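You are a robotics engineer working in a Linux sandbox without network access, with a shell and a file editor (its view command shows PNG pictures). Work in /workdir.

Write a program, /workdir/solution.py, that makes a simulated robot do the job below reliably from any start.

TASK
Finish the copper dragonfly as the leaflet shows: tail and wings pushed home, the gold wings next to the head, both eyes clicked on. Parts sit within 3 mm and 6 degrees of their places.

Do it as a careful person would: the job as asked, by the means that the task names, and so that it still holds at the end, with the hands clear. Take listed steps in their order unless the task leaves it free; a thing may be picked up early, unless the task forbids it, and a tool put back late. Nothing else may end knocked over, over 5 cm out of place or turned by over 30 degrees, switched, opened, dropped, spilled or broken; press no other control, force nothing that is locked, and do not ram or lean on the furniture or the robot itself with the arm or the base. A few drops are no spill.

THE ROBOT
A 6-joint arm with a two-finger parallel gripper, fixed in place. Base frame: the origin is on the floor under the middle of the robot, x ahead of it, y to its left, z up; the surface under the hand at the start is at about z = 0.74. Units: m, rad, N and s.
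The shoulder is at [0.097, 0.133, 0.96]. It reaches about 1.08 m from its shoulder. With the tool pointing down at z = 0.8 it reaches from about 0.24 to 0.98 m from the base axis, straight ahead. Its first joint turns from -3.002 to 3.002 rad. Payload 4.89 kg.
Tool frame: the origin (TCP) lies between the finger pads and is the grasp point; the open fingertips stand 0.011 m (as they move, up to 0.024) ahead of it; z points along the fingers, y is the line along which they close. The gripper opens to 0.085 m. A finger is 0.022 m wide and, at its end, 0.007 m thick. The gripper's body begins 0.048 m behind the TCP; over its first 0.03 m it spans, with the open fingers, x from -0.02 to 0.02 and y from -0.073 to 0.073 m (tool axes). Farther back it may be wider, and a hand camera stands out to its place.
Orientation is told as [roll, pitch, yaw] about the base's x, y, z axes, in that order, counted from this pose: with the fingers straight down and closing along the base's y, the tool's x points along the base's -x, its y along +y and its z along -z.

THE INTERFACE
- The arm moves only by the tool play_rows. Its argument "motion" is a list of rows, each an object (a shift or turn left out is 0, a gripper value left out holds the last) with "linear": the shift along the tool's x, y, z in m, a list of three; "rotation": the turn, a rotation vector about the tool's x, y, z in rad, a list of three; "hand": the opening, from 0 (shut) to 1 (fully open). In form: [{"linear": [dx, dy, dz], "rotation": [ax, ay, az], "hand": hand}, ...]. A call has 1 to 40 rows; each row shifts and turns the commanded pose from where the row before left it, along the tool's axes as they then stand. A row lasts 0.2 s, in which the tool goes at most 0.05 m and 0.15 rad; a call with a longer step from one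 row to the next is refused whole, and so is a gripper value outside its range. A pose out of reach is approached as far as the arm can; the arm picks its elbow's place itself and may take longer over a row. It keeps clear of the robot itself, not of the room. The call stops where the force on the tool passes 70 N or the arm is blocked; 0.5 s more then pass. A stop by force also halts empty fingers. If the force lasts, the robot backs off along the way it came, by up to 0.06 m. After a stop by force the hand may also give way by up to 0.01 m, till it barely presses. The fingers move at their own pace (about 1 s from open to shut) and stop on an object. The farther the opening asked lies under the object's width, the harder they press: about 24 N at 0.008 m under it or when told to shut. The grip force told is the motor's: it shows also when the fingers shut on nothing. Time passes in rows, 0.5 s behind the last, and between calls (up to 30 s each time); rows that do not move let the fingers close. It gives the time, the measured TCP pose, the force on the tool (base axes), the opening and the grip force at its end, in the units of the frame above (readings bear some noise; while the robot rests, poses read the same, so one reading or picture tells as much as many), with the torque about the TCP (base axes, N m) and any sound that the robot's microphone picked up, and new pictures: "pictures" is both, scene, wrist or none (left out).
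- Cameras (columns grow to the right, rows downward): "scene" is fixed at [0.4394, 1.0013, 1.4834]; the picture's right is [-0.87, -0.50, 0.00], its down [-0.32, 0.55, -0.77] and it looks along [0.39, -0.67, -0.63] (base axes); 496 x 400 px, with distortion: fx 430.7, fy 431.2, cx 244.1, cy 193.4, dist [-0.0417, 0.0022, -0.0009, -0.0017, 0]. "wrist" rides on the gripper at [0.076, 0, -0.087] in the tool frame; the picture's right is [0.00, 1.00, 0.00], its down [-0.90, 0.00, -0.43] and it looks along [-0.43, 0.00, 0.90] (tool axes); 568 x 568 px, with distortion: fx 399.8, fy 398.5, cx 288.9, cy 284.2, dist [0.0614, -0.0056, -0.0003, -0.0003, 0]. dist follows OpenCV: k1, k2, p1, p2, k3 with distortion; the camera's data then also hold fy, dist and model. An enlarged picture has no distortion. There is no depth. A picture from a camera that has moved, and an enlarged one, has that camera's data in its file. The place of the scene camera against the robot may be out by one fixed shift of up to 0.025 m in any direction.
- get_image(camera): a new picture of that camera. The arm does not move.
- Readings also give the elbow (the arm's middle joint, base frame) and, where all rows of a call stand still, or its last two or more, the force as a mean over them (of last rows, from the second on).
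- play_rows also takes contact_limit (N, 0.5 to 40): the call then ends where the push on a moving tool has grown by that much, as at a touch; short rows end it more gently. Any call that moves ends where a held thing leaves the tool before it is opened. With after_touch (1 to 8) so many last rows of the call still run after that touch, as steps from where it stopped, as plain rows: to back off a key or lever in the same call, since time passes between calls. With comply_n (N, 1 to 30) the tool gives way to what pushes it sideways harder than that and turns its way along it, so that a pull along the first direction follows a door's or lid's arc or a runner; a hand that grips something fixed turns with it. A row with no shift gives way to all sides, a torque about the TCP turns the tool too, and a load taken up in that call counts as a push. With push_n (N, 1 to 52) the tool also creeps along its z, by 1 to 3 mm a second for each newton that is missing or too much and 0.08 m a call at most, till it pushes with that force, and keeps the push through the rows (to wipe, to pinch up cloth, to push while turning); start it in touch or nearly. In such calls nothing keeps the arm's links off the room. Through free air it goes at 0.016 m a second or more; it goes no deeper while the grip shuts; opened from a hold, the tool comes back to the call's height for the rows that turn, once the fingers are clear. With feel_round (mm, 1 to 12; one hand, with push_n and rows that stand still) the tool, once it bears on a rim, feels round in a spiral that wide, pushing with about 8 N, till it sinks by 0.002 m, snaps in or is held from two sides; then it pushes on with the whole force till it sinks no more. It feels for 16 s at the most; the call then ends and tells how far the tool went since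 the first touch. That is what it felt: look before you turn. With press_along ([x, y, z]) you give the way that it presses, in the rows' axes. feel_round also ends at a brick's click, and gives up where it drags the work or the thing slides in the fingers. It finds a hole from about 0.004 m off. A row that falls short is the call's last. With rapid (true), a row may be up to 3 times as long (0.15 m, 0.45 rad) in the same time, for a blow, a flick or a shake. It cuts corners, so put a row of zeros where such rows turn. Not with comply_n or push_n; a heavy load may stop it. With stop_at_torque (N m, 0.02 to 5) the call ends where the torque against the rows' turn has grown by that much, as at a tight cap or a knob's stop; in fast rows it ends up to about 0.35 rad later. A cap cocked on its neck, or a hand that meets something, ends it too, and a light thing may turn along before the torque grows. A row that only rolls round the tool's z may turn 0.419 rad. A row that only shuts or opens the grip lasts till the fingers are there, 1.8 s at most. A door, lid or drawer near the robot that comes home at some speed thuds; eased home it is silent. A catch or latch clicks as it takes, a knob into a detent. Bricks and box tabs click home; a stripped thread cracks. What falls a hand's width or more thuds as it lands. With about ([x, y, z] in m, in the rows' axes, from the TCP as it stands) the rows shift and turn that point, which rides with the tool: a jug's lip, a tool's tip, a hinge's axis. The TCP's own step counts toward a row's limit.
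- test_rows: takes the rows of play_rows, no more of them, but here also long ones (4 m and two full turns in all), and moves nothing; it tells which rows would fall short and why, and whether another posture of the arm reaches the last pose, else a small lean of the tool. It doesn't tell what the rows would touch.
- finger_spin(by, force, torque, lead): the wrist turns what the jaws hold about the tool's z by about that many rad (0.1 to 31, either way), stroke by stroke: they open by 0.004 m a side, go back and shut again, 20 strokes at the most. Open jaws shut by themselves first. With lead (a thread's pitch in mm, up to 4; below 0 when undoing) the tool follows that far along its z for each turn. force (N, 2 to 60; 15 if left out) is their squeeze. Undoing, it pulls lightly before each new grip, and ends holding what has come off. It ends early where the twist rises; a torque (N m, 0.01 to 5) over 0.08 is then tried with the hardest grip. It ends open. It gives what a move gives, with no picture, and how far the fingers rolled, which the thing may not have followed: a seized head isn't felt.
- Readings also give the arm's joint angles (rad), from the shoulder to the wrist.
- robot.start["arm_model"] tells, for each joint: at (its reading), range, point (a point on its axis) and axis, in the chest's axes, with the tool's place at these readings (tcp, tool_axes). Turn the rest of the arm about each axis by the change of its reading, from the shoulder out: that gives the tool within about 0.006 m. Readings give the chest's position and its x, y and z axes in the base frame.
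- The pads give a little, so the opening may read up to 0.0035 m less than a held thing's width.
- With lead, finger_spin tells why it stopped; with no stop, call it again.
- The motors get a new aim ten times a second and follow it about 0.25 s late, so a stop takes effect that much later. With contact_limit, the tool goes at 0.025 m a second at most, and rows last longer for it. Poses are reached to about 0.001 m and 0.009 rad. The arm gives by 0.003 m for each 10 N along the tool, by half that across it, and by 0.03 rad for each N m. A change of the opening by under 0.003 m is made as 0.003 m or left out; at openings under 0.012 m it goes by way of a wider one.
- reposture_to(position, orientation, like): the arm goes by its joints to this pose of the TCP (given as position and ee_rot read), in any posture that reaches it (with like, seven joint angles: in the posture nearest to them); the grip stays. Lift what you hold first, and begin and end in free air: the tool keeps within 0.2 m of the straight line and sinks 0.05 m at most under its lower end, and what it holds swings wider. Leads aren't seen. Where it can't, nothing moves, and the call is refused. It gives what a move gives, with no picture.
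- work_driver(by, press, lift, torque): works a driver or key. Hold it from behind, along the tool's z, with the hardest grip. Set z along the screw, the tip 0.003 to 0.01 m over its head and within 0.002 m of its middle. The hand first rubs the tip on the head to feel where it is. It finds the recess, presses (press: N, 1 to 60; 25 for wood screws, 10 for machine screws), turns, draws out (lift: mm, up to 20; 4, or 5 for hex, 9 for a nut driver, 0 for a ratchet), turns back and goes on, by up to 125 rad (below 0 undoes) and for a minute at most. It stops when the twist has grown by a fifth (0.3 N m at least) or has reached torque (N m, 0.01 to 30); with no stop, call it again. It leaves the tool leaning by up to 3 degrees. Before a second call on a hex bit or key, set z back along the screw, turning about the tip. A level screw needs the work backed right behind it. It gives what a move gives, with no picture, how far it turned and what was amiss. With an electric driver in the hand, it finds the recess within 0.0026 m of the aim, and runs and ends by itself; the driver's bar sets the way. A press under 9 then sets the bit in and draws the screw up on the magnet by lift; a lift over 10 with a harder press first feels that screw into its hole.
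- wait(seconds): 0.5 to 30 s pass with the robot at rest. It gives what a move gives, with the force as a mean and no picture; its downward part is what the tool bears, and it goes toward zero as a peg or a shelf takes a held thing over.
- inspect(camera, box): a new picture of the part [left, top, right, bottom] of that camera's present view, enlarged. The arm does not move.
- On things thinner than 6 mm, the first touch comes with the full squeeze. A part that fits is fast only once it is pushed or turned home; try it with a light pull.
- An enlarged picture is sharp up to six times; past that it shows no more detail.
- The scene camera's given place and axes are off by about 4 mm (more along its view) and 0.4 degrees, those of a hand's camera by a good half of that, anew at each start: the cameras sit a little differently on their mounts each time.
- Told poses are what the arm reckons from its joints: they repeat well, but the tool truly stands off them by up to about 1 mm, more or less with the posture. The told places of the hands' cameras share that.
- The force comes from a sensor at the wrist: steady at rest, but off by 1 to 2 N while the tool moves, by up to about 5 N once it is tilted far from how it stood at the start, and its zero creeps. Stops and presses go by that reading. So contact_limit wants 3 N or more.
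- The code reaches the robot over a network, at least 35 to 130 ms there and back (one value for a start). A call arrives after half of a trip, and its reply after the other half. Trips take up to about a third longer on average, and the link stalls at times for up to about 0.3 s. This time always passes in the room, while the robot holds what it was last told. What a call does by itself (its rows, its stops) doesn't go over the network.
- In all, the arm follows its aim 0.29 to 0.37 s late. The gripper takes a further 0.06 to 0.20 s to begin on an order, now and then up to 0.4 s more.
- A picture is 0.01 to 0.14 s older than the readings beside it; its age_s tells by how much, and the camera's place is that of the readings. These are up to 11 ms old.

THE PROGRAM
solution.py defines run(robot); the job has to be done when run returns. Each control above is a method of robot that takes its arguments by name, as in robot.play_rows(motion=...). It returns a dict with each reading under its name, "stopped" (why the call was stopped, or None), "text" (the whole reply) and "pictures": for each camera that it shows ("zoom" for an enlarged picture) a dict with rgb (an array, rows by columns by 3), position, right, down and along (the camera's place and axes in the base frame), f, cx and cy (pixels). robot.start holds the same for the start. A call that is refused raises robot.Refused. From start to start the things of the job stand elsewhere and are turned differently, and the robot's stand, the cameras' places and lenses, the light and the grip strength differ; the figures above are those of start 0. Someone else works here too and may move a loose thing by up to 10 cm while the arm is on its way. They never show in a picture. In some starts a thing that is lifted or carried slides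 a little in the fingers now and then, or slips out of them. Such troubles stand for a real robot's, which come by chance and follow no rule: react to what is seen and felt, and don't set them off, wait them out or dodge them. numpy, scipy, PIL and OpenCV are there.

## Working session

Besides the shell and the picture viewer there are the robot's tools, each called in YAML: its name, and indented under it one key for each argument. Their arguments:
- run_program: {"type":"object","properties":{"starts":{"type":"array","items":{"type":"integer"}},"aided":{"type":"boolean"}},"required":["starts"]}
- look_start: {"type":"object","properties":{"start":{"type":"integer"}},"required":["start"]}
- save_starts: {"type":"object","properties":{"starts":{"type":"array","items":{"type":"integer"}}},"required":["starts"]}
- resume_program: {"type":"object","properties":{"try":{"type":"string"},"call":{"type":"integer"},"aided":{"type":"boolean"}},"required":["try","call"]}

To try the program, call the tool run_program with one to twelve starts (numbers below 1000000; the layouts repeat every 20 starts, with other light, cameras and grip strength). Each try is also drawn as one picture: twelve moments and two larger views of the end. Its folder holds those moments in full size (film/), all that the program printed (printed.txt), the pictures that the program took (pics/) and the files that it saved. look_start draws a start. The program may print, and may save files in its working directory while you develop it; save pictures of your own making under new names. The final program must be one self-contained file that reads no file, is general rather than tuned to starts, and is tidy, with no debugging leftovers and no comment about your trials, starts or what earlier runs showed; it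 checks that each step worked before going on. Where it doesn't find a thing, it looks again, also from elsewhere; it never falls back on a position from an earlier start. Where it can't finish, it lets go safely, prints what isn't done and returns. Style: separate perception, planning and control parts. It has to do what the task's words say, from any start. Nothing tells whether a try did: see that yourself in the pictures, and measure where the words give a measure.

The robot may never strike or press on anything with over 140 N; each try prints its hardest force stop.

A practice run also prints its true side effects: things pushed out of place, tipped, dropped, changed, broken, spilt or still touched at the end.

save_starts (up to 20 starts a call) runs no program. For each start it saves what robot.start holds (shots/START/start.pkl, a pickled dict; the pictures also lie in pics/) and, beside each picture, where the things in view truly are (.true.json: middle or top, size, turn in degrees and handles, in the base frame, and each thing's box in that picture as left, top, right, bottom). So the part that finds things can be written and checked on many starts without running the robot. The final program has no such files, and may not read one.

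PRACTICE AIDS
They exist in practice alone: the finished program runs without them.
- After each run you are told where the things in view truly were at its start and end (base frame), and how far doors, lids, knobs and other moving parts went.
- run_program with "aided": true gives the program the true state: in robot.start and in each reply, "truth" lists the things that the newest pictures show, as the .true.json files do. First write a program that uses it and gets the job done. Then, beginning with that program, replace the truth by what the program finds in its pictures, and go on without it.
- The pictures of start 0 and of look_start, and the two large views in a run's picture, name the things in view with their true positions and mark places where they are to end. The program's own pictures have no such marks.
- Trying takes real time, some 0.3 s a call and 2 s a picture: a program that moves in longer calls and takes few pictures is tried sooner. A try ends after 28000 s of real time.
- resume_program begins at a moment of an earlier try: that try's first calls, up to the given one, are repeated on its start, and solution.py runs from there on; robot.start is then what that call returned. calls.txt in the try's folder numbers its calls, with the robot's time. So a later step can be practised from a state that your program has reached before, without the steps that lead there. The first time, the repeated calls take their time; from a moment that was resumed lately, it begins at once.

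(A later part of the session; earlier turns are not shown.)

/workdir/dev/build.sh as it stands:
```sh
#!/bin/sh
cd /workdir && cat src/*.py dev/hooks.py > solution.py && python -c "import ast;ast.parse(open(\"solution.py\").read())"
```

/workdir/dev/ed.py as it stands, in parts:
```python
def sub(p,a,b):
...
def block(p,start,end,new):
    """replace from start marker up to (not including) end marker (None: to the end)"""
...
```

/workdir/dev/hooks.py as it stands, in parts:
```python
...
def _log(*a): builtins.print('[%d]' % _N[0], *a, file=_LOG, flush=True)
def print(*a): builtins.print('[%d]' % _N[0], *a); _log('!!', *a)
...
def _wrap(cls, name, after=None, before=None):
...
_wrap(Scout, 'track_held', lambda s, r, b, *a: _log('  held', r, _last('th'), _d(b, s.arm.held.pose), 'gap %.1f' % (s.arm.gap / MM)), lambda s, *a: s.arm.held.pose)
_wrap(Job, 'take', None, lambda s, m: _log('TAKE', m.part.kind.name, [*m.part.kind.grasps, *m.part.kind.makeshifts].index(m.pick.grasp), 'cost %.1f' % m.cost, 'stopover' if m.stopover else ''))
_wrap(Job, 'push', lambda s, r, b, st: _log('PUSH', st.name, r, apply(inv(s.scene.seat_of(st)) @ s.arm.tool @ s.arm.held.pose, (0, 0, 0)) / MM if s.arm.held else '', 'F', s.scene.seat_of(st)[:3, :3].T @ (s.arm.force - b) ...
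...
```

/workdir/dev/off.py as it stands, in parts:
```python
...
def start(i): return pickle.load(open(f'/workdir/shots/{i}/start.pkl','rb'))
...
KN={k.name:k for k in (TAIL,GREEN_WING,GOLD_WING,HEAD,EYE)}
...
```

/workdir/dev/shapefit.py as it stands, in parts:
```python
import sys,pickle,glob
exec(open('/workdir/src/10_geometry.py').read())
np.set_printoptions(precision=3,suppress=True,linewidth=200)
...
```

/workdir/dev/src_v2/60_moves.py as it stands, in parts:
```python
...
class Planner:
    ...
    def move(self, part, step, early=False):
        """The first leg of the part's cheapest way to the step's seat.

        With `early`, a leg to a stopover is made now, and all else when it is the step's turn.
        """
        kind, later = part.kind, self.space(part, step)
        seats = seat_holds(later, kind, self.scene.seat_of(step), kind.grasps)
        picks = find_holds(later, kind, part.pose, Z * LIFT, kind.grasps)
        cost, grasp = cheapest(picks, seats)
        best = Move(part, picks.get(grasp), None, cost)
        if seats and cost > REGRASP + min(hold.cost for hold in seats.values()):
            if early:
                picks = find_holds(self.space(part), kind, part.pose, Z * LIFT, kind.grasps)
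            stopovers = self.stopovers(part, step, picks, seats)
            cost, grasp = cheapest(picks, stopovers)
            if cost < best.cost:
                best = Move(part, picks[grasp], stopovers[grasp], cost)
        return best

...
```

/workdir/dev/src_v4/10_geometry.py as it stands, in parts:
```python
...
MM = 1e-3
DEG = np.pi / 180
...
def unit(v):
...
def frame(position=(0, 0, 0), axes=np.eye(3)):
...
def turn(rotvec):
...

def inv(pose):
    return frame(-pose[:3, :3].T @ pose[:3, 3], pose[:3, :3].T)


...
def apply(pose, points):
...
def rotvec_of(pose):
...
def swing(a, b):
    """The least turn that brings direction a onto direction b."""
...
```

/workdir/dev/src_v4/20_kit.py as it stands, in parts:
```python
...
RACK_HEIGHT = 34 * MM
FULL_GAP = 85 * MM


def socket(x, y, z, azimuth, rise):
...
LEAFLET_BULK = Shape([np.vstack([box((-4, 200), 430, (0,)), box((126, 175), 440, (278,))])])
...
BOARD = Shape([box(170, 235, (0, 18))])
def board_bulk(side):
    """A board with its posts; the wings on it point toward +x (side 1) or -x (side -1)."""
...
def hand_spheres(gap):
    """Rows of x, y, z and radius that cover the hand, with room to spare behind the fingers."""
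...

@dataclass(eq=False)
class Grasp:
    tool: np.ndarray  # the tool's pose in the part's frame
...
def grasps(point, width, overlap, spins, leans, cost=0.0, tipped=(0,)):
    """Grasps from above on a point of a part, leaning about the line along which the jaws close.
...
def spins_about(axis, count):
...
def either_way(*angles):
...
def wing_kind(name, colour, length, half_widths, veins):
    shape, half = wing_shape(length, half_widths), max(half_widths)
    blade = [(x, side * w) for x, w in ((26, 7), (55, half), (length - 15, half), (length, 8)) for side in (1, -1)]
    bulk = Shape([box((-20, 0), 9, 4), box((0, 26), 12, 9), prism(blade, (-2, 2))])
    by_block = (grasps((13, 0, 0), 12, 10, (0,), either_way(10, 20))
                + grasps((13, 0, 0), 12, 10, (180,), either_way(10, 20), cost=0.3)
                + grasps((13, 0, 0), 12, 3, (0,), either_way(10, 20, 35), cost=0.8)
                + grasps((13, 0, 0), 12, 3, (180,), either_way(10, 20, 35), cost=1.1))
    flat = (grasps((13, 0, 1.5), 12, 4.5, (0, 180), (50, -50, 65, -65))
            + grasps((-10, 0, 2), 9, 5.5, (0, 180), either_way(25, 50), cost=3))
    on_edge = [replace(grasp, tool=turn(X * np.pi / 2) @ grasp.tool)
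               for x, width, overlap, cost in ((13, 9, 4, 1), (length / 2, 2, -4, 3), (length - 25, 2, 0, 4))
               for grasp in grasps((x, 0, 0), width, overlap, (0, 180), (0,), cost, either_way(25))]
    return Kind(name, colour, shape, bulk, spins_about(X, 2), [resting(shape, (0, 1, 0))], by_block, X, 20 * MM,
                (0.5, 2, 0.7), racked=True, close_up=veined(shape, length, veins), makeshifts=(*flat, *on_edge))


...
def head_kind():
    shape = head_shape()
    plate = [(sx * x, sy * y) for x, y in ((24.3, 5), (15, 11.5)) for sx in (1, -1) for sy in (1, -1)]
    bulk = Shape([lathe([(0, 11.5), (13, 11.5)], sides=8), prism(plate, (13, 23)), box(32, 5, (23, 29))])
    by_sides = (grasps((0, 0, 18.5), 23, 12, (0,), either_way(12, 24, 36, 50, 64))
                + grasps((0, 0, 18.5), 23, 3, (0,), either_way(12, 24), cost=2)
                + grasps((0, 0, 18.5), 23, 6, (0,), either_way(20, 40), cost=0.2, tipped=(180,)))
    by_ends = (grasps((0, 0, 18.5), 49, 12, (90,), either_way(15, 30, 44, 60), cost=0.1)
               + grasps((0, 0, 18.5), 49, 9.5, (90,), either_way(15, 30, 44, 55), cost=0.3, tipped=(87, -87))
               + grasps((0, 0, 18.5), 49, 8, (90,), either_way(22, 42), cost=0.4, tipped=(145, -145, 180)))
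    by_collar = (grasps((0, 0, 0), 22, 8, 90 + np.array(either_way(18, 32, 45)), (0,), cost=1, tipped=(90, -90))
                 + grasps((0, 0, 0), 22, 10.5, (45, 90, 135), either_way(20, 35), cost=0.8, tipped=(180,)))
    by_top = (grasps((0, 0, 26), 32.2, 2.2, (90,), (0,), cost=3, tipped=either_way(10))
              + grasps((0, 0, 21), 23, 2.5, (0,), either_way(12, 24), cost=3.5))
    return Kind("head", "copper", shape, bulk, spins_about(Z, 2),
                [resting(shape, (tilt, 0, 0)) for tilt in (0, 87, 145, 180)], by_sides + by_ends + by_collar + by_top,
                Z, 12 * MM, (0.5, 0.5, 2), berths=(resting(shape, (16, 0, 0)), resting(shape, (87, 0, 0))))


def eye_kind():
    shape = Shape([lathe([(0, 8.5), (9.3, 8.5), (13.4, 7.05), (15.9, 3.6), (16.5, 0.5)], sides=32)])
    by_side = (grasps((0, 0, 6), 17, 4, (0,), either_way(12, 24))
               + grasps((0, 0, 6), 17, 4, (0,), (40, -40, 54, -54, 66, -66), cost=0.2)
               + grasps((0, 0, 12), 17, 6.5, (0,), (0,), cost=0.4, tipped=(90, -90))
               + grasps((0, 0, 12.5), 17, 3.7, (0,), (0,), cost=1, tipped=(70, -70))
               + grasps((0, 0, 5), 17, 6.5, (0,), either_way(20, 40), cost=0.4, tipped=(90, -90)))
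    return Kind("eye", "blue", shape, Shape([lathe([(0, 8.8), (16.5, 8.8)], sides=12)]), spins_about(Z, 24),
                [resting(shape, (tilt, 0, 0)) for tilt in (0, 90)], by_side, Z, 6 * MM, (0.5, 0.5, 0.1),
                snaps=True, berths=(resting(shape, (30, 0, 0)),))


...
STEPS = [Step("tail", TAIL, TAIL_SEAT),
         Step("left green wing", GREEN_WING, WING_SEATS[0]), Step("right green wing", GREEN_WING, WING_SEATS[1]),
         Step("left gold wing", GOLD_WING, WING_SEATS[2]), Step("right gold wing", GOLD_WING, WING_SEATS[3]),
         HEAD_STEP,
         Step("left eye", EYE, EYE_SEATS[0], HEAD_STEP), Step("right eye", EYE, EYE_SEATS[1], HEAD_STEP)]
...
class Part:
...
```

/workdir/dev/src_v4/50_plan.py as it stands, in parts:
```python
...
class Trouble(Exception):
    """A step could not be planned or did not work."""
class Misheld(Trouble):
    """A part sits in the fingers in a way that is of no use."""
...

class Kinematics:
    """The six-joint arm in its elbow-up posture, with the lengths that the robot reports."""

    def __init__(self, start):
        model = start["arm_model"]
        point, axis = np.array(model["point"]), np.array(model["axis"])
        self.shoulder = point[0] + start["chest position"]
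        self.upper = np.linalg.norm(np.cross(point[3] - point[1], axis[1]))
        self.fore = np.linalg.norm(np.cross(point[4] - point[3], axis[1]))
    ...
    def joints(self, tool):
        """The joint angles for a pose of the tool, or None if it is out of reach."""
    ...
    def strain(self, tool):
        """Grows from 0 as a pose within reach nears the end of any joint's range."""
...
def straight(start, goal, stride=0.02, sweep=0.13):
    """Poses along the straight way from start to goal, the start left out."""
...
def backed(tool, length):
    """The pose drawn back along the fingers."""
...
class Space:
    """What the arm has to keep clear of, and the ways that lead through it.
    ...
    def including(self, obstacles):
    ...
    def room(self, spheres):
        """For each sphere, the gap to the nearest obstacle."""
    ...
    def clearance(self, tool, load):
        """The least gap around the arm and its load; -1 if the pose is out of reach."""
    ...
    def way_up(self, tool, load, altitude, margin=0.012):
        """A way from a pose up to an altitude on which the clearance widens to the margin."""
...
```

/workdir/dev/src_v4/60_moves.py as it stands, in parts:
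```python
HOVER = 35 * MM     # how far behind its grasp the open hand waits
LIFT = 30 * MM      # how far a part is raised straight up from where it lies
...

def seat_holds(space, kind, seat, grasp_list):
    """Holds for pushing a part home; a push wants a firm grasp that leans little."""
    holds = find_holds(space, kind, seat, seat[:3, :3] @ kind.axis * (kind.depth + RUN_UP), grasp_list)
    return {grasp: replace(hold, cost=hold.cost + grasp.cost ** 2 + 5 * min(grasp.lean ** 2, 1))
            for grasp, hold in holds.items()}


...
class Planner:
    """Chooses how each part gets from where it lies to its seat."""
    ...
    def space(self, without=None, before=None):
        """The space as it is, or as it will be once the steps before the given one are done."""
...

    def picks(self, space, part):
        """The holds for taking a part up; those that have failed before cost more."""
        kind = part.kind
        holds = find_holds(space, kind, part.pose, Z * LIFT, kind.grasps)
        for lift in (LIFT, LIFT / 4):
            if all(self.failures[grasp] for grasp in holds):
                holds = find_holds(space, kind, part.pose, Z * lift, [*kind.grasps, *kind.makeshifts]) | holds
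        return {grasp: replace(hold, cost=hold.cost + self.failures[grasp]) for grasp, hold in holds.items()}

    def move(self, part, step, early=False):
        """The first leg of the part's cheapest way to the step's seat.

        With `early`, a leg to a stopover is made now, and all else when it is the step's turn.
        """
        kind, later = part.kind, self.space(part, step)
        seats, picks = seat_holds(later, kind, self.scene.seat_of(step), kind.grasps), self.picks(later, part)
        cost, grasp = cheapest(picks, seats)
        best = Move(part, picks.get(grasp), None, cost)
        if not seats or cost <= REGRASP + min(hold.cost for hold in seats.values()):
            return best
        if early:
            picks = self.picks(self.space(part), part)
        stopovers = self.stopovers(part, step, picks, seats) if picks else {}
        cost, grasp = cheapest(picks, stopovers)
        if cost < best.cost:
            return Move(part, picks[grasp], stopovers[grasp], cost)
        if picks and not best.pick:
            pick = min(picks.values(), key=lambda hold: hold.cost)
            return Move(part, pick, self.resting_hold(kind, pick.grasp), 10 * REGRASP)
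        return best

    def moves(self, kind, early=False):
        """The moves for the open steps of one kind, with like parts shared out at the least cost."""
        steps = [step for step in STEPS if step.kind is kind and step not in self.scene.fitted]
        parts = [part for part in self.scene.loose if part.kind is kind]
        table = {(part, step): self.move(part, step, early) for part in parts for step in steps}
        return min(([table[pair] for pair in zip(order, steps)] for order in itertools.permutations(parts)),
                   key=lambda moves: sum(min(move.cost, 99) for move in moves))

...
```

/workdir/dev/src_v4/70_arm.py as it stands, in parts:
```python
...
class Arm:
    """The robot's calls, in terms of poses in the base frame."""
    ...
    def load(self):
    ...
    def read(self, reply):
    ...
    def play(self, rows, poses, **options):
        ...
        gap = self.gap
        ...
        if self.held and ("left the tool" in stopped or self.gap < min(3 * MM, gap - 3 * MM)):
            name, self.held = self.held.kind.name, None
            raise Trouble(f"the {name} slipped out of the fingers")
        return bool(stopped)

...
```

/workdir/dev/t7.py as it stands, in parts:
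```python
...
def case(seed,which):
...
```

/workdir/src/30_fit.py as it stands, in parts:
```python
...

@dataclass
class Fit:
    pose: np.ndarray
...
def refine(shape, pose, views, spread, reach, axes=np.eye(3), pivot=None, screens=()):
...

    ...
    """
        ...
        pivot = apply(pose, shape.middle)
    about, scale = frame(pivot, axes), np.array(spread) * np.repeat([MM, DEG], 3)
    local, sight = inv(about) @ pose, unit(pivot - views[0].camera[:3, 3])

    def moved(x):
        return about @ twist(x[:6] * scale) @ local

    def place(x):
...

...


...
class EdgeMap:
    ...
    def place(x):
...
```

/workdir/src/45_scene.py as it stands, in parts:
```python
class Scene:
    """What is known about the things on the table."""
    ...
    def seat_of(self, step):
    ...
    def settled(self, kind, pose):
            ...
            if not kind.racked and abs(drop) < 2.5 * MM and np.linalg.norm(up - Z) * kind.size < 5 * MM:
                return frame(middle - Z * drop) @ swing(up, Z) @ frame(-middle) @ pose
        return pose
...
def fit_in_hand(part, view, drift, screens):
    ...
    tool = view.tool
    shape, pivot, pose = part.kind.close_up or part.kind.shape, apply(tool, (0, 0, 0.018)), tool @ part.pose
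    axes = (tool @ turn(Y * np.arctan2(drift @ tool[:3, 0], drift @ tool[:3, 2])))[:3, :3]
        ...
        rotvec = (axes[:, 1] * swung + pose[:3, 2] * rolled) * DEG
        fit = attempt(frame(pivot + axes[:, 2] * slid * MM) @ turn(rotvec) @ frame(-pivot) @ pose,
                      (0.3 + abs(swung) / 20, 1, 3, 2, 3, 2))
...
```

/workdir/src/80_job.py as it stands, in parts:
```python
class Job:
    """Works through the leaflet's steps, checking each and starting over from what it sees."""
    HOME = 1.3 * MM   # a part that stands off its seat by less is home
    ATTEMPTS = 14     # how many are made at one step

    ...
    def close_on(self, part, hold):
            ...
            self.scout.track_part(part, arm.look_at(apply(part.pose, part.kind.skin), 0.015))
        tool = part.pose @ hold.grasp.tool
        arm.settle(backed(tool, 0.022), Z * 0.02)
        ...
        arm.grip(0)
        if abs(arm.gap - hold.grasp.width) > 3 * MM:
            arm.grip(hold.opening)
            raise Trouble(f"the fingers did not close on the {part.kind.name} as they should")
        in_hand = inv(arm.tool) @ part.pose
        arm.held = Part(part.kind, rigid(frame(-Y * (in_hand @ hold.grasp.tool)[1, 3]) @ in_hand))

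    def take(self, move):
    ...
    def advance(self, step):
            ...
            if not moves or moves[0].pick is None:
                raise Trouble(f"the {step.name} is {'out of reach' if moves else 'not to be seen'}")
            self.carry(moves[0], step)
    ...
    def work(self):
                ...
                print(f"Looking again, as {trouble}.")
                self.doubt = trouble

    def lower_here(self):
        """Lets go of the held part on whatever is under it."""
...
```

```bash
cd /workdir && cp -r src dev/src_v5 && cat dev/ed.py && cat > dev/t22.py <<'E'
# pick-ability Monte Carlo: python dev/t22.py STEPS a b
exec(open('/workdir/dev/t7.py').read().split("if __name__")[0])
which=[int(c) for c in sys.argv[1]]; bad=[]; t0=time.time(); n=0
seeds=range(int(sys.argv[2]),int(sys.argv[3])) if sys.argv[2]!='s' else map(int,sys.argv[3:])
for seed in seeds:
    i,st,ri,lev,part,sc,pl=case(seed,which); n+=1
    if not pl.picks(pl.space(part),part): bad.append('%d:L%d,r%d,h%.0f%s'%(seed,i,ri,(lev-.74)/MM,(apply(inv(sc.body),part.pose[:3,3])/MM)[:2].round().astype(int)))
print(sys.argv[1],len(bad),'/',n,'%.0fs'%(time.time()-t0),' '.join(bad))
E
export OMP_NUM_THREADS=1; (python dev/t22.py 1234 0 120; python dev/t22.py 0 0 40) > /tmp/a.txt & (python dev/t22.py 5 0 100;  python dev/t22.py 67 0 100) > /tmp/b.txt; wait; cat /tmp/a.txt /tmp/b.txt; python dev/slips.py 020 021 022 023 024 025 026 | grep '!'
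```

```text
def sub(p,a,b):
    p='/workdir/'+p
    s=open(p).read(); assert s.count(a)==1,(p,a,s.count(a)); open(p,'w').write(s.replace(a,b))
def block(p,start,end,new):
    """replace from start marker up to (not including) end marker (None: to the end)"""
    p='/workdir/'+p
    s=open(p).read(); assert s.count(start)==1,(p,start,s.count(start)); i=s.index(start); j=len(s) if end is None else s.index(end,i+1)
    open(p,'w').write(s[:i]+new+s[j:])
1234 26 / 120 28s 4:L14,r0,h44[54 12] 6:L8,r0,h44[-37   6] 10:L15,r0,h44[-92  17] 16:L10,r0,h44[-56 -78] 18:L17,r0,h44[ 10 101] 20:L17,r0,h44[-33  63] 23:L0,r0,h18[254 -23] 28:L13,r0,h44[-12  84] 35:L2,r0,h18[175 -18] 38:L4,r0,h44[-34  16] 42:L1,r0,h0[-57 179] 43:L10,r0,h44[-12 -62] 49:L0,r0,h44[-52  -5] 64:L10,r0,h44[63  9] 75:L13,r0,h44[-88 -22] 77:L1,r0,h18[-201   43] 88:L10,r0,h18[-190   33] 93:L19,r0,h44[  3 -68] 96:L16,r0,h44[-13  92] 101:L6,r0,h44[-16 -46] 102:L8,r0,h0[-31 141] 104:L14,r0,h0[ 106 -180] 105:L5,r0,h0[-108   -8] 109:L11,r0,h44[28 42] 112:L3,r0,h0[ 9 89] 118:L7,r0,h44[-45  66]
0 0 / 40 26s 
5 39 / 100 28s 1:L9,r2,h44[8 3] 5:L13,r3,h44[ 24 -48] 11:L2,r0,h44[-49  49] 12:L12,r1,h0[87 11] 14:L3,r3,h0[-32  94] 16:L10,r2,h0[-164   87] 22:L15,r1,h18[223 -93] 23:L0,r2,h44[  3 -46] 25:L10,r0,h0[-130   53] 27:L0,r2,h0[  51 -110] 30:L2,r0,h44[-58 -16] 35:L2,r1,h0[-107   39] 37:L3,r2,h0[ -2 121] 38:L4,r2,h44[ 17 -39] 39:L19,r2,h44[-51  12] 41:L13,r3,h44[ 11 -57] 43:L10,r3,h0[-138   51] 48:L2,r1,h0[-95  16] 49:L0,r1,h44[ 39 -54] 50:L15,r3,h44[ 40 -39] 51:L7,r0,h44[ 43 -70] 56:L7,r0,h44[39 29] 58:L10,r1,h44[ 30 -64] 62:L8,r2,h44[14 50] 64:L10,r3,h0[-127    5] 65:L3,r1,h0[ 33 114] 67:L15,r2,h0[ 155 -123] 71:L19,r1,h0[-93   0] 72:L19,r3,h0[-105   12] 76:L11,r3,h44[ 23 -34] 85:L14,r0,h0[-85 -23] 89:L17,r2,h44[ 50 -64] 90:L13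,r1,h44[ 12 -83] 92:L8,r2,h0[-51 118] 93:L19,r3,h0[-87  43] 94:L0,r2,h44[ 59 -54] 97:L2,r1,h0[-141  -43] 98:L6,r1,h44[-41 -43] 99:L19,r2,h0[-83  12]
67 23 / 100 53s 1:L9,r1,h44[11 -2] 11:L2,r0,h0[ 28 -91] 12:L12,r0,h0[73 22] 23:L0,r1,h0[-73  72] 29:L18,r1,h0[90 84] 35:L2,r1,h0[  -2 -110] 37:L3,r1,h0[-72  34] 44:L13,r1,h0[  81 -119] 48:L2,r1,h0[ -13 -102] 49:L0,r1,h44[-28  49] 54:L6,r1,h44[-37 -52] 57:L1,r1,h0[ 39 109] 60:L3,r1,h0[-90  46] 62:L8,r1,h0[-93 -30] 66:L18,r1,h0[ 66 109] 68:L9,r1,h44[26 32] 70:L12,r1,h44[28 54] 74:L3,r1,h44[-48   1] 78:L14,r0,h0[ 68 -25] 79:L2,r1,h0[  -2 -153] 82:L14,r1,h44[ 35 -32] 88:L10,r1,h0[-11 -96] 97:L2,r1,h0[  19 -137]
020_1 he23(2mm,0d) he23!LIFT he22!CARRY1 he23 he16!CARRY1
020_11 ta0!CARRY1 ta24 gr0 gr0(2mm,0d)(1mm,3d) go0 go0(0mm,2d) he8(2mm,0d) ey4(2mm,0d) ey0
020_12 ta0 gr0(1mm,6d) gr0 go0 go5(2mm,3d) he21!CARRY1
020_15 he29!CARRY1 he28 he16 ta0(1mm,2d) gr1!CARRY1 gr1 gr14(4mm,1d)(1mm,3d)(3mm,1d)
020_16 ta0!CARRY1 ta0!CARRY1 ta19 gr0 gr0(1mm,4d) go9!LIFT go0(2mm,6d) go9 he12 ey3 ey0 ey1
020_17 he16 ta0(2mm,3d) gr0 gr14 go0 go14(1mm,4d)(1mm,7d) he12(1mm,6d) ey0!LIFT ey0
020_19 he1 ta24(2mm,0d) gr14(2mm,4d) gr9 go14 go2(2mm,0d) he10(2mm,0d) he10!LIFT he10!CARRY1 he10(2mm,0d) ey3(3mm,5d)(5mm,8d) ey3!CARRY1 ey3
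020_3 ta0(2mm,2d) gr0!CARRY1 gr14 gr0 go5(2mm,0d) go0(2mm,4d) he12(3mm,6d) ey0 ey4 ey0(4mm,1d)(3mm,16d)
020_8 he12(3mm,10d) ta0 gr0!LIFT gr0(2mm,0d) gr0 go8(2mm,2d)(0mm,3d) go0 he12 ey4 ey0(2mm,0d) ey0(4mm,8d)(2mm,2d)
021_1 he35(2mm,0d) ta0 gr14!CARRY1 gr11 gr0 go0 go0(3mm,4d) he21 ey0(2mm,1d) ey0
021_12 he0 ta0(1mm,3d)(1mm,3d) gr0 gr0(3mm,0d) go0 go5(2mm,1d) he21!CARRY1 he37!CARRY1 he33 he43!CARRY1
021_14 he23 ta0(1mm,2d) gr0(10mm,2d) gr5!LIFT gr8(1mm,5d) go0 go0(1mm,4d) he21!CARRY1 he43(2mm,2d) ey4 ey0
021_15 he45 ta0(2mm,2d) gr1 gr0(1mm,3d) go8!CARRY1 go9(2mm,2d) go0 he43(3mm,2d) ey4 ey3
021_17 ta0(1mm,2d) gr0(1mm,2d) gr0 go0 go0 he43 ey0 ey0!CARRY1 ey1
025_27 ta0!CARRY1 ta24 gr1!CARRY1 gr2!LIFT gr8(1mm,5d) gr0!CARRY1 gr10 go8 go0 he22 ey4 ey0!CARRY1 ey17 ey19 ey3!CARRY1 ey1
025_32 he0 ta1(1mm,2d)(1mm,4d) gr0 gr0!LIFT gr1(1mm,5d) go0 go5!LIFT go8(1mm,4d) he21 ey3 ey1
```

```bash
cd /workdir && cat > /tmp/e.py <<'E'
exec(open('dev/ed.py').read())
p='src/60_moves.py'
block(p,'''@dataclass
class Hold:''','def seat_holds','''# Ways to set the hand askew on a part that it can't meet squarely, the mildest first: swings and tips in degrees.
SQUARE = [(0, 0)]
ASKEW = [list(itertools.product(either_way(*swings), either_way(*tips)))[1:]
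         for swings, tips in (((14,), (12,)), ((14, 28, 42), (12, 24, 36)))]


@dataclass
class Hold:
    """A way to have the hand on a part in a certain place."""
    grasp: Grasp
    pose: np.ndarray  # the part's, with the symmetry that suits the grasp
    tool: np.ndarray
    opening: float
    leave: np.ndarray  # the shift with which the part is taken from there, or brought there in reverse
    cost: float


def set_askew(tool, width, swung, tipped):
    """The tool swung about the vertical and tipped toward one jaw, and by how much its lower finger then sinks."""
    turned = turn(Z * swung * DEG) @ turn(unit(np.cross(tool[:3, 1], Z)) * tipped * DEG)
    skewed = about(apply(tool, PINCH), turned) @ tool
    return skewed, max(abs(skewed[2, 1]) - abs(tool[2, 1]), 0) * (width / 2 + 8 * MM)


def ways_on(space, kind, pose, leave, grasp, skews):
    """The holds with one grasp for which the hand has room."""
    for symmetry, (swung, tipped) in itertools.product(kind.symmetries, skews):
        width = grasp.width + 25 * MM * np.tan(abs(swung) * DEG) + 10 * MM * np.tan(abs(tipped) * DEG)
        tool, sunk = set_askew(pose @ symmetry @ grasp.tool, width, swung, tipped)
        tool, tilt = frame(Z * sunk) @ tool, np.arccos(np.clip(-tool[2, 2], -1, 1))
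        if tilt > 1.6 or sunk > 4 * MM or any(space.kinematics.joints(p) is None for p in (tool, frame(leave) @ tool)):
            continue
        for play, narrow in ((12 * MM, 0), (7 * MM, 0.5)):
            opening = min(width + play, FULL_GAP)
            gap = space.clearance(backed(tool, 6 * MM), hand_spheres(opening))
            if gap > 1.5 * MM and space.clearance(tool, hand_spheres(opening)) > 0:
                cost = (grasp.cost + 2 * min(grasp.lean ** 2, 1) + tilt ** 2 + narrow + np.hypot(swung, tipped) / 10
                        + 2.5 * max(1 - gap / (6 * MM), 0) + sunk / MM + space.kinematics.strain(tool))
                yield Hold(grasp, pose @ symmetry, tool, opening, leave, cost)
            if abs(gap) > 5 * MM:
                break


def find_holds(space, kind, pose, leave, grasp_list, skews=SQUARE):
    """For each grasp that can be had on a part at this pose, the best hold that the hand can get to and leave."""
    holds, with_part = {}, space.including([(kind.bulk, pose)])
    for grasp in grasp_list:
        for hold in sorted(ways_on(space, kind, pose, leave, grasp, skews), key=lambda hold: hold.cost)[:4]:
            hand = hand_spheres(hold.opening)
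            if (all(with_part.clearance(p, hand) > 0 for p in straight(hold.tool, backed(hold.tool, HOVER), 0.01))
                    and all(space.clearance(p, hand) > 0 for p in straight(hold.tool, frame(leave) @ hold.tool, 0.01))
                    and all(space.way_up(p, hand, Space.SKY, 0.006)
                            for p in (backed(hold.tool, HOVER), frame(leave) @ hold.tool))):
                holds[grasp] = hold
                break
    return holds


''')
sub(p,'''        for lift in (LIFT, LIFT / 4):
            if all(self.failures[grasp] for grasp in holds):
                holds = find_holds(space, kind, part.pose, Z * lift, [*kind.grasps, *kind.makeshifts]) | holds
''','''        for skews, lift in itertools.product([SQUARE, *ASKEW], (LIFT, LIFT / 4)):
            if all(self.failures[grasp] for grasp in holds):
                holds = find_holds(space, kind, part.pose, Z * lift, [*kind.grasps, *kind.makeshifts], skews) | holds
''')
sub('src/10_geometry.py','''def inv(pose):''','''def about(point, rotation):
    """The rotation made round a point instead of the origin."""
    return frame(point) @ rotation @ frame(-point)


def inv(pose):''')
sub('src/20_kit.py','''FULL_GAP = 85 * MM
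''','''FULL_GAP = 85 * MM
PINCH = Z * 18 * MM  # where the fingertips hold a part, in the tool's frame
''')
sub('src/30_fit.py','''    about, scale = frame(pivot, axes), np.array(spread) * np.repeat([MM, DEG], 3)
    local, sight = inv(about) @ pose,''','''    centre, scale = frame(pivot, axes), np.array(spread) * np.repeat([MM, DEG], 3)
    local, sight = inv(centre) @ pose,''')
sub('src/30_fit.py','return about @ twist','return centre @ twist')
sub('src/45_scene.py','apply(tool, (0, 0, 0.018))','apply(tool, PINCH)')
sub('src/45_scene.py','frame(pivot + axes[:, 2] * slid * MM) @ turn(rotvec) @ frame(-pivot) @ pose','frame(axes[:, 2] * slid * MM) @ about(pivot, turn(rotvec)) @ pose')
sub('src/45_scene.py','frame(middle - Z * drop) @ swing(up, Z) @ frame(-middle) @ pose','frame(-Z * drop) @ about(middle, swing(up, Z)) @ pose')
E
python /tmp/e.py; export OMP_NUM_THREADS=1; (python dev/t22.py 1234 0 120; python dev/t21.py | grep picks) > /tmp/a.txt & (python dev/t22.py 5 0 100;  python dev/t22.py 67 0 100) > /tmp/b.txt; wait; cat /tmp/a.txt /tmp/b.txt
```

```text
1234 5 / 120 65s 10:L15,r0,h44[-92  17] 20:L17,r0,h44[-33  63] 38:L4,r0,h44[-34  16] 112:L3,r0,h0[ 9 89] 118:L7,r0,h44[-45  66]
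('027_start2', 2, 4) gold wing [  95.   64. -135.] picks 1
('027_start3', 3, 2) green wing [  53.  114. -134.] picks 13
('027_start6', 6, 4) gold wing [ -88.  -15. -120.] picks 0
('027_start10', 10, 0) tail [ 396.  269. -131.] picks 0
('027_start13', 13, 6) eye [ 106.  -55. -133.] picks 4
('027_start13', 13, 6, -2) eye [ -71.  168. -132.] picks 0
('027_start16', 16, 5) head [  77.   81. -129.] picks 4
('027_start18', 18, 1) green wing [ -94.  161. -116.] picks 6
('027_start19', 19, 5) head [-120.   60. -129.] picks 0
5 13 / 100 135s 1:L9,r2,h44[8 3] 11:L2,r0,h44[-49  49] 23:L0,r2,h44[  3 -46] 27:L0,r2,h0[  51 -110] 35:L2,r1,h0[-107   39] 48:L2,r1,h0[-95  16] 49:L0,r1,h44[ 39 -54] 51:L7,r0,h44[ 43 -70] 62:L8,r2,h44[14 50] 64:L10,r3,h0[-127    5] 71:L19,r1,h0[-93   0] 85:L14,r0,h0[-85 -23] 93:L19,r3,h0[-87  43]
67 8 / 100 267s 1:L9,r1,h44[11 -2] 12:L12,r0,h0[73 22] 23:L0,r1,h0[-73  72] 37:L3,r1,h0[-72  34] 60:L3,r1,h0[-90  46] 68:L9,r1,h44[26 32] 70:L12,r1,h44[28 54] 78:L14,r0,h0[ 68 -25]
```

```bash
cd /workdir && cat > /tmp/e.py <<'E'
exec(open('dev/ed.py').read())
p='src/20_kit.py'
sub(p,'''@dataclass(eq=False)
class Kind:''','''def sideways(grasp_list, heights=(0,), rolls=(90,)):
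    """Grasps for a part that is rolled over about its x axis, so that the jaws close along its z, at these heights."""
    return [replace(grasp, tool=frame(Z * height * MM) @ turn(X * roll * DEG) @ grasp.tool)
            for grasp, height, roll in itertools.product(grasp_list, heights, rolls)]


@dataclass(eq=False)
class Kind:''')
sub(p,'''            + grasps((-10, 0, 2), 9, 5.5, (0, 180), either_way(25, 50), cost=3))
    on_edge = [replace(grasp, tool=turn(X * np.pi / 2) @ grasp.tool)
               for x, width, overlap, cost in ((13, 9, 4, 1), (length / 2, 2, -4, 3), (length - 25, 2, 0, 4))
               for grasp in grasps((x, 0, 0), width, overlap, (0, 180), (0,), cost, either_way(25))]
''','''            + grasps((-10, 0, 2), 9, 5.5, (0, 180), either_way(25, 50), cost=3)
            + grasps((77, 0, 0), 2 * half, 2.5, (0, 180), either_way(20, 40), cost=9))
    on_edge = sideways(grasp for x, width, overlap, cost in ((13, 9, 4, 1), (length / 2, 2, -4, 3), (length - 25, 2, 0, 4))
                       for grasp in grasps((x, 0, 0), width, overlap, (0, 180), (0,), cost, either_way(25)))
''')
sub(p,'''    return Kind("head", "copper", shape, bulk, spins_about(Z, 2),''','''    by_plate = sideways((grasp for x in (28.5, -28.5) for grasp in grasps((x, 0, 0), 10, 7, (0, 180), (0,), 3, either_way(15, 30))), (18,), (90,))
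    return Kind("head", "copper", shape, bulk, spins_about(Z, 2),''')
sub(p,'''                Z, 12 * MM, (0.5, 0.5, 2), berths=''','''                Z, 12 * MM, (0.5, 0.5, 2), makeshifts=tuple(by_plate), berths=''')
sub(p,'''    return Kind("eye", ''','''    by_ends = sideways(grasps((0, 0, 0), 16.5, 6.5, (0, 180), either_way(25, 50), cost=2), (8.25,))
    return Kind("eye", ''')
sub(p,'''snaps=True, berths''','''snaps=True, makeshifts=tuple(by_ends), berths''')
E
python /tmp/e.py; export OMP_NUM_THREADS=1; (python dev/t22.py 1234 s 10 20 38 112 118; python dev/t21.py | grep picks) > /tmp/a.txt & (python dev/t22.py 5 s 1 11 23 27 35 48 49 51 62 64 71 85 93;  python dev/t22.py 67 s 1 12 23 37 60 68 70 78) > /tmp/b.txt; wait; cat /tmp/a.txt /tmp/b.txt
```

```text
1234 2 / 5 7s 10:L15,r0,h44[-92  17] 118:L7,r0,h44[-45  66]
('027_start2', 2, 4) gold wing [  95.   64. -135.] picks 1
('027_start3', 3, 2) green wing [  53.  114. -134.] picks 13
('027_start6', 6, 4) gold wing [ -88.  -15. -120.] picks 0
('027_start10', 10, 0) tail [ 396.  269. -131.] picks 0
('027_start13', 13, 6) eye [ 106.  -55. -133.] picks 4
('027_start13', 13, 6, -2) eye [ -71.  168. -132.] picks 1
('027_start16', 16, 5) head [  77.   81. -129.] picks 3
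('027_start18', 18, 1) green wing [ -94.  161. -116.] picks 16
('027_start19', 19, 5) head [-120.   60. -129.] picks 0
5 11 / 13 66s 1:L9,r2,h44[8 3] 11:L2,r0,h44[-49  49] 23:L0,r2,h44[  3 -46] 27:L0,r2,h0[  51 -110] 49:L0,r1,h44[ 39 -54] 51:L7,r0,h44[ 43 -70] 62:L8,r2,h44[14 50] 64:L10,r3,h0[-127    5] 71:L19,r1,h0[-93   0] 85:L14,r0,h0[-85 -23] 93:L19,r3,h0[-87  43]
67 3 / 8 91s 1:L9,r1,h44[11 -2] 12:L12,r0,h0[73 22] 78:L14,r0,h0[ 68 -25]
```

```bash
cd /workdir && cat > /tmp/e.py <<'E'
exec(open('dev/ed.py').read())
p='src/60_moves.py'
block(p,'    def picks(self','    def move(self','''    def picks(self, space, part, askew=ASKEW):
        """The holds for taking a part up, with makeshifts if need be; those that have failed before cost more."""
        kind = part.kind
        holds = find_holds(space, kind, part.pose, Z * LIFT, kind.grasps)
        for skews, lift in itertools.product([SQUARE, *askew], (LIFT, LIFT / 4)):
            if all(self.failures[grasp] or grasp.cost >= LAST_RESORT for grasp in holds):
                holds = find_holds(space, kind, part.pose, Z * lift, [*kind.grasps, *kind.makeshifts], skews) | holds
        return {grasp: replace(hold, cost=hold.cost + self.failures[grasp]) for grasp, hold in holds.items()}

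''')
sub(p,'''        seats, picks = seat_holds(later, kind, self.scene.seat_of(step), kind.grasps), self.picks(later, part)
''','''        seats = seat_holds(later, kind, self.scene.seat_of(step), kind.grasps)
        picks = self.picks(later, part, [] if early else ASKEW)
''')
sub(p,'''                   key=lambda moves: sum(min(move.cost, 99) for move in moves))''','''                   key=lambda moves: sum(min(move.cost, 900 - 100 * k) for k, move in enumerate(moves)))''')
p='src/20_kit.py'
sub(p,'either_way(20, 40), cost=9))','either_way(20, 40), cost=LAST_RESORT))')
sub(p,'''@dataclass(eq=False)
class Grasp:''','''LAST_RESORT = 15  # the cost of a grasp that is used only where there is no other


@dataclass(eq=False)
class Grasp:''')
p='src/80_job.py'
sub(p,'tool = part.pose @ hold.grasp.tool','tool = part.pose @ inv(hold.pose) @ hold.tool')
sub(p,'if abs(arm.gap - hold.grasp.width) > 3 * MM:','if not hold.grasp.width - 3 * MM < arm.gap < hold.opening - 4 * MM:')
sub(p,'''        in_hand = inv(arm.tool) @ part.pose
''','''        in_hand = inv(arm.tool) @ part.pose
        in_hand = about(PINCH, swing((in_hand @ hold.grasp.tool)[:3, 1], Y)) @ in_hand  # the jaws square it up
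''')
p='src/70_arm.py'
sub(p,'''            name, self.held = self.held.kind.name, None
            raise Trouble(f"the {name} slipped out of the fingers")
''','''            name = self.held.kind.name
            if self.read(self.robot.wait(seconds=1.5))["finger_gap"] > 3 * MM:
                raise Misheld(f"the {name} has all but slipped out of the fingers")
            self.held = None
            raise Trouble(f"the {name} slipped out of the fingers")
''')
E
python /tmp/e.py
cat > dev/inject.py <<'E'

# ---- practice only: drop parts on purpose to exercise recovery ----
_RNG = [None, 0, False, False]; _FORCE = True
_take, _play, _picks = Job.take, Arm.play, Planner.picks
def _take2(s, m):
    if _RNG[0] is None: _RNG[0] = np.random.default_rng(int(abs(s.arm.mount_error[0, 3]) * 1e9))
    _RNG[2] = _RNG[3] = False
    _take(s, m)
    _RNG[2] = _RNG[1] < 5 and _RNG[0].random() < (0.3 if m.part.kind.racked else 0.45)
def _play2(s, rows, poses, **o):
    if s.held and _RNG[2] and len(rows) > 8 and 'contact_limit' not in o:
        _RNG[1] += 1; _RNG[2] = False; _RNG[3] = _FORCE
        k = int(_RNG[0].integers(1, min(len(rows), 32)))
        rows = [dict(r) for r in rows[:k + 2]]; rows[k]['hand'] = min((s.gap + 0.012) / FULL_GAP, 1)
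        poses = poses[:len(rows) + 1]
        rows += [{'hand': rows[k]['hand']}] * 3 + [{'hand': 0.0}]
        _log('DROP at', poses[k][:3, 3] / MM)
    return _play(s, rows, poses, **o)
def _picks2(s, space, part, askew=ASKEW):
    if _RNG[3] and askew:
        k = part.kind; G = [*k.grasps, *k.makeshifts, *k.makeshifts]
        for _ in range(150):
            sk = [ASKEW[1][int(_RNG[0].integers(len(ASKEW[1])))]] if _RNG[0].random() < 0.85 else SQUARE
            h = find_holds(space, k, part.pose, Z * LIFT, [G[int(_RNG[0].integers(len(G)))]], sk)
            if h: return h
    return _picks(s, space, part, askew)
Job.take, Arm.play, Planner.picks = _take2, _play2, _picks2
E
python - <<'E'
exec(open('/workdir/dev/ed.py').read())
sub('dev/hooks.py',"""'stopover' if m.stopover else ''))""","""'stopover' if m.stopover else '', 'skew', rotvec_of(inv(m.pick.pose @ m.pick.grasp.tool) @ m.pick.tool) / DEG, 'w %.0f' % (m.pick.grasp.width / MM)))
_SCENES = []
def _dump(s, st):
    c = s.scene
    _SCENES.append((_N[0], STEPS.index(st), dict(table=c.table, table_middle=c.table_middle, body=c.body, clearings=c.clearings, fitted={STEPS.index(k): v for k, v in c.fitted.items()}, loose=[(p.kind.name, p.pose) for p in c.loose], boards=[(len(b.solids), p) for b, p in c.boards], leaflets=[p for _, p in c.leaflets])))
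    pickle.dump(_SCENES, open('scenes.pkl', 'wb'))
_wrap(Job, 'advance', None, _dump)""")
E
cat >> dev/off.py <<'E'
def saved_scene(name,n=None):
    S=pickle.load(open(f'/workdir/runs/{name}/scenes.pkl','rb')); _,k,d=[s for s in S if n is None or s[0]<=n][-1]; sc=Scene(); sc.__dict__.update(d)
    sc.fitted={STEPS[i]:p for i,p in d['fitted'].items()}; sc.loose=[Part(KN[a],p) for a,p in d['loose']]
    sc.boards=[({7:board_bulk(1),6:board_bulk(-1),1:BOARD}[a],p) for a,p in d['boards']]; sc.leaflets=[(LEAFLET_BULK,p) for p in d['leaflets']]
    return STEPS[k],sc,Planner(Kinematics(start(int(name.split('start')[1])%20)),sc)
E
grep -n "hold.tool\|\.tool\b" src/60_moves.py | head -30
```

```text
37:        tool, sunk = set_askew(pose @ symmetry @ grasp.tool, width, swung, tipped)
58:            if (all(with_part.clearance(p, hand) > 0 for p in straight(hold.tool, backed(hold.tool, HOVER), 0.01))
59:                    and all(space.clearance(p, hand) > 0 for p in straight(hold.tool, frame(leave) @ hold.tool, 0.01))
61:                            for p in (backed(hold.tool, HOVER), frame(leave) @ hold.tool))):
181:        hanging = resting(kind.shape, rotvec_of(turn(Y * np.pi) @ inv(grasp.tool)) / DEG)
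185:                     if hold.tool[2, 2] < -0.7]
```

```bash
cd /workdir && cat > /tmp/e.py <<'E'
exec(open('dev/ed.py').read())
sub('src/50_plan.py','''class Kinematics:''','''class Lost(Trouble):
    """A part is not to be seen, or lies where the hand can't get at it."""


class Kinematics:''')
p='src/80_job.py'
sub(p,'''                raise Trouble(f"the {step.name} is {'out of reach' if moves else 'not to be seen'}")''','''                self.scene.loose = [part for part in self.scene.loose if part.kind is not step.kind]
                raise Lost(f"the {step.name} is {'out of reach' if moves else 'not to be seen'}")''')
sub(p,'''                self.doubt = trouble
''','''                self.doubt = trouble
                attempts[step] += 3 * isinstance(trouble, Lost)
''')
sub(p,'''ATTEMPTS = 14     # how many are made at one step''','''ATTEMPTS = 16     # how many are made at one step; a search in vain counts as four''')
E
python /tmp/e.py; cat src/*.py dev/hooks.py dev/inject.py > solution.py; export OMP_NUM_THREADS=1; python dev/t6.py 1 15 2>&1 | tail -5
```

```text
1 early head 35/9.1>(0.78 0.14) | ta 0/0.1 | gr 0/0.7 | gr 0/0.7 | go 0/1.0 | go 0/0.7 | he 21/0.3 | ey 0/0.0 | ey 0/0.0 41s
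15 early head 55/19.7>(0.84 0.24) | early head 35/10.4>(0.84 0.24) | ta 0/0.9 | gr 1/0.9 | gr 0/0.7 | go 8/1.6 | go 0/0.7 | he 26/0.9 | ey 3/1.2 | ey 1/0.5 44s
```

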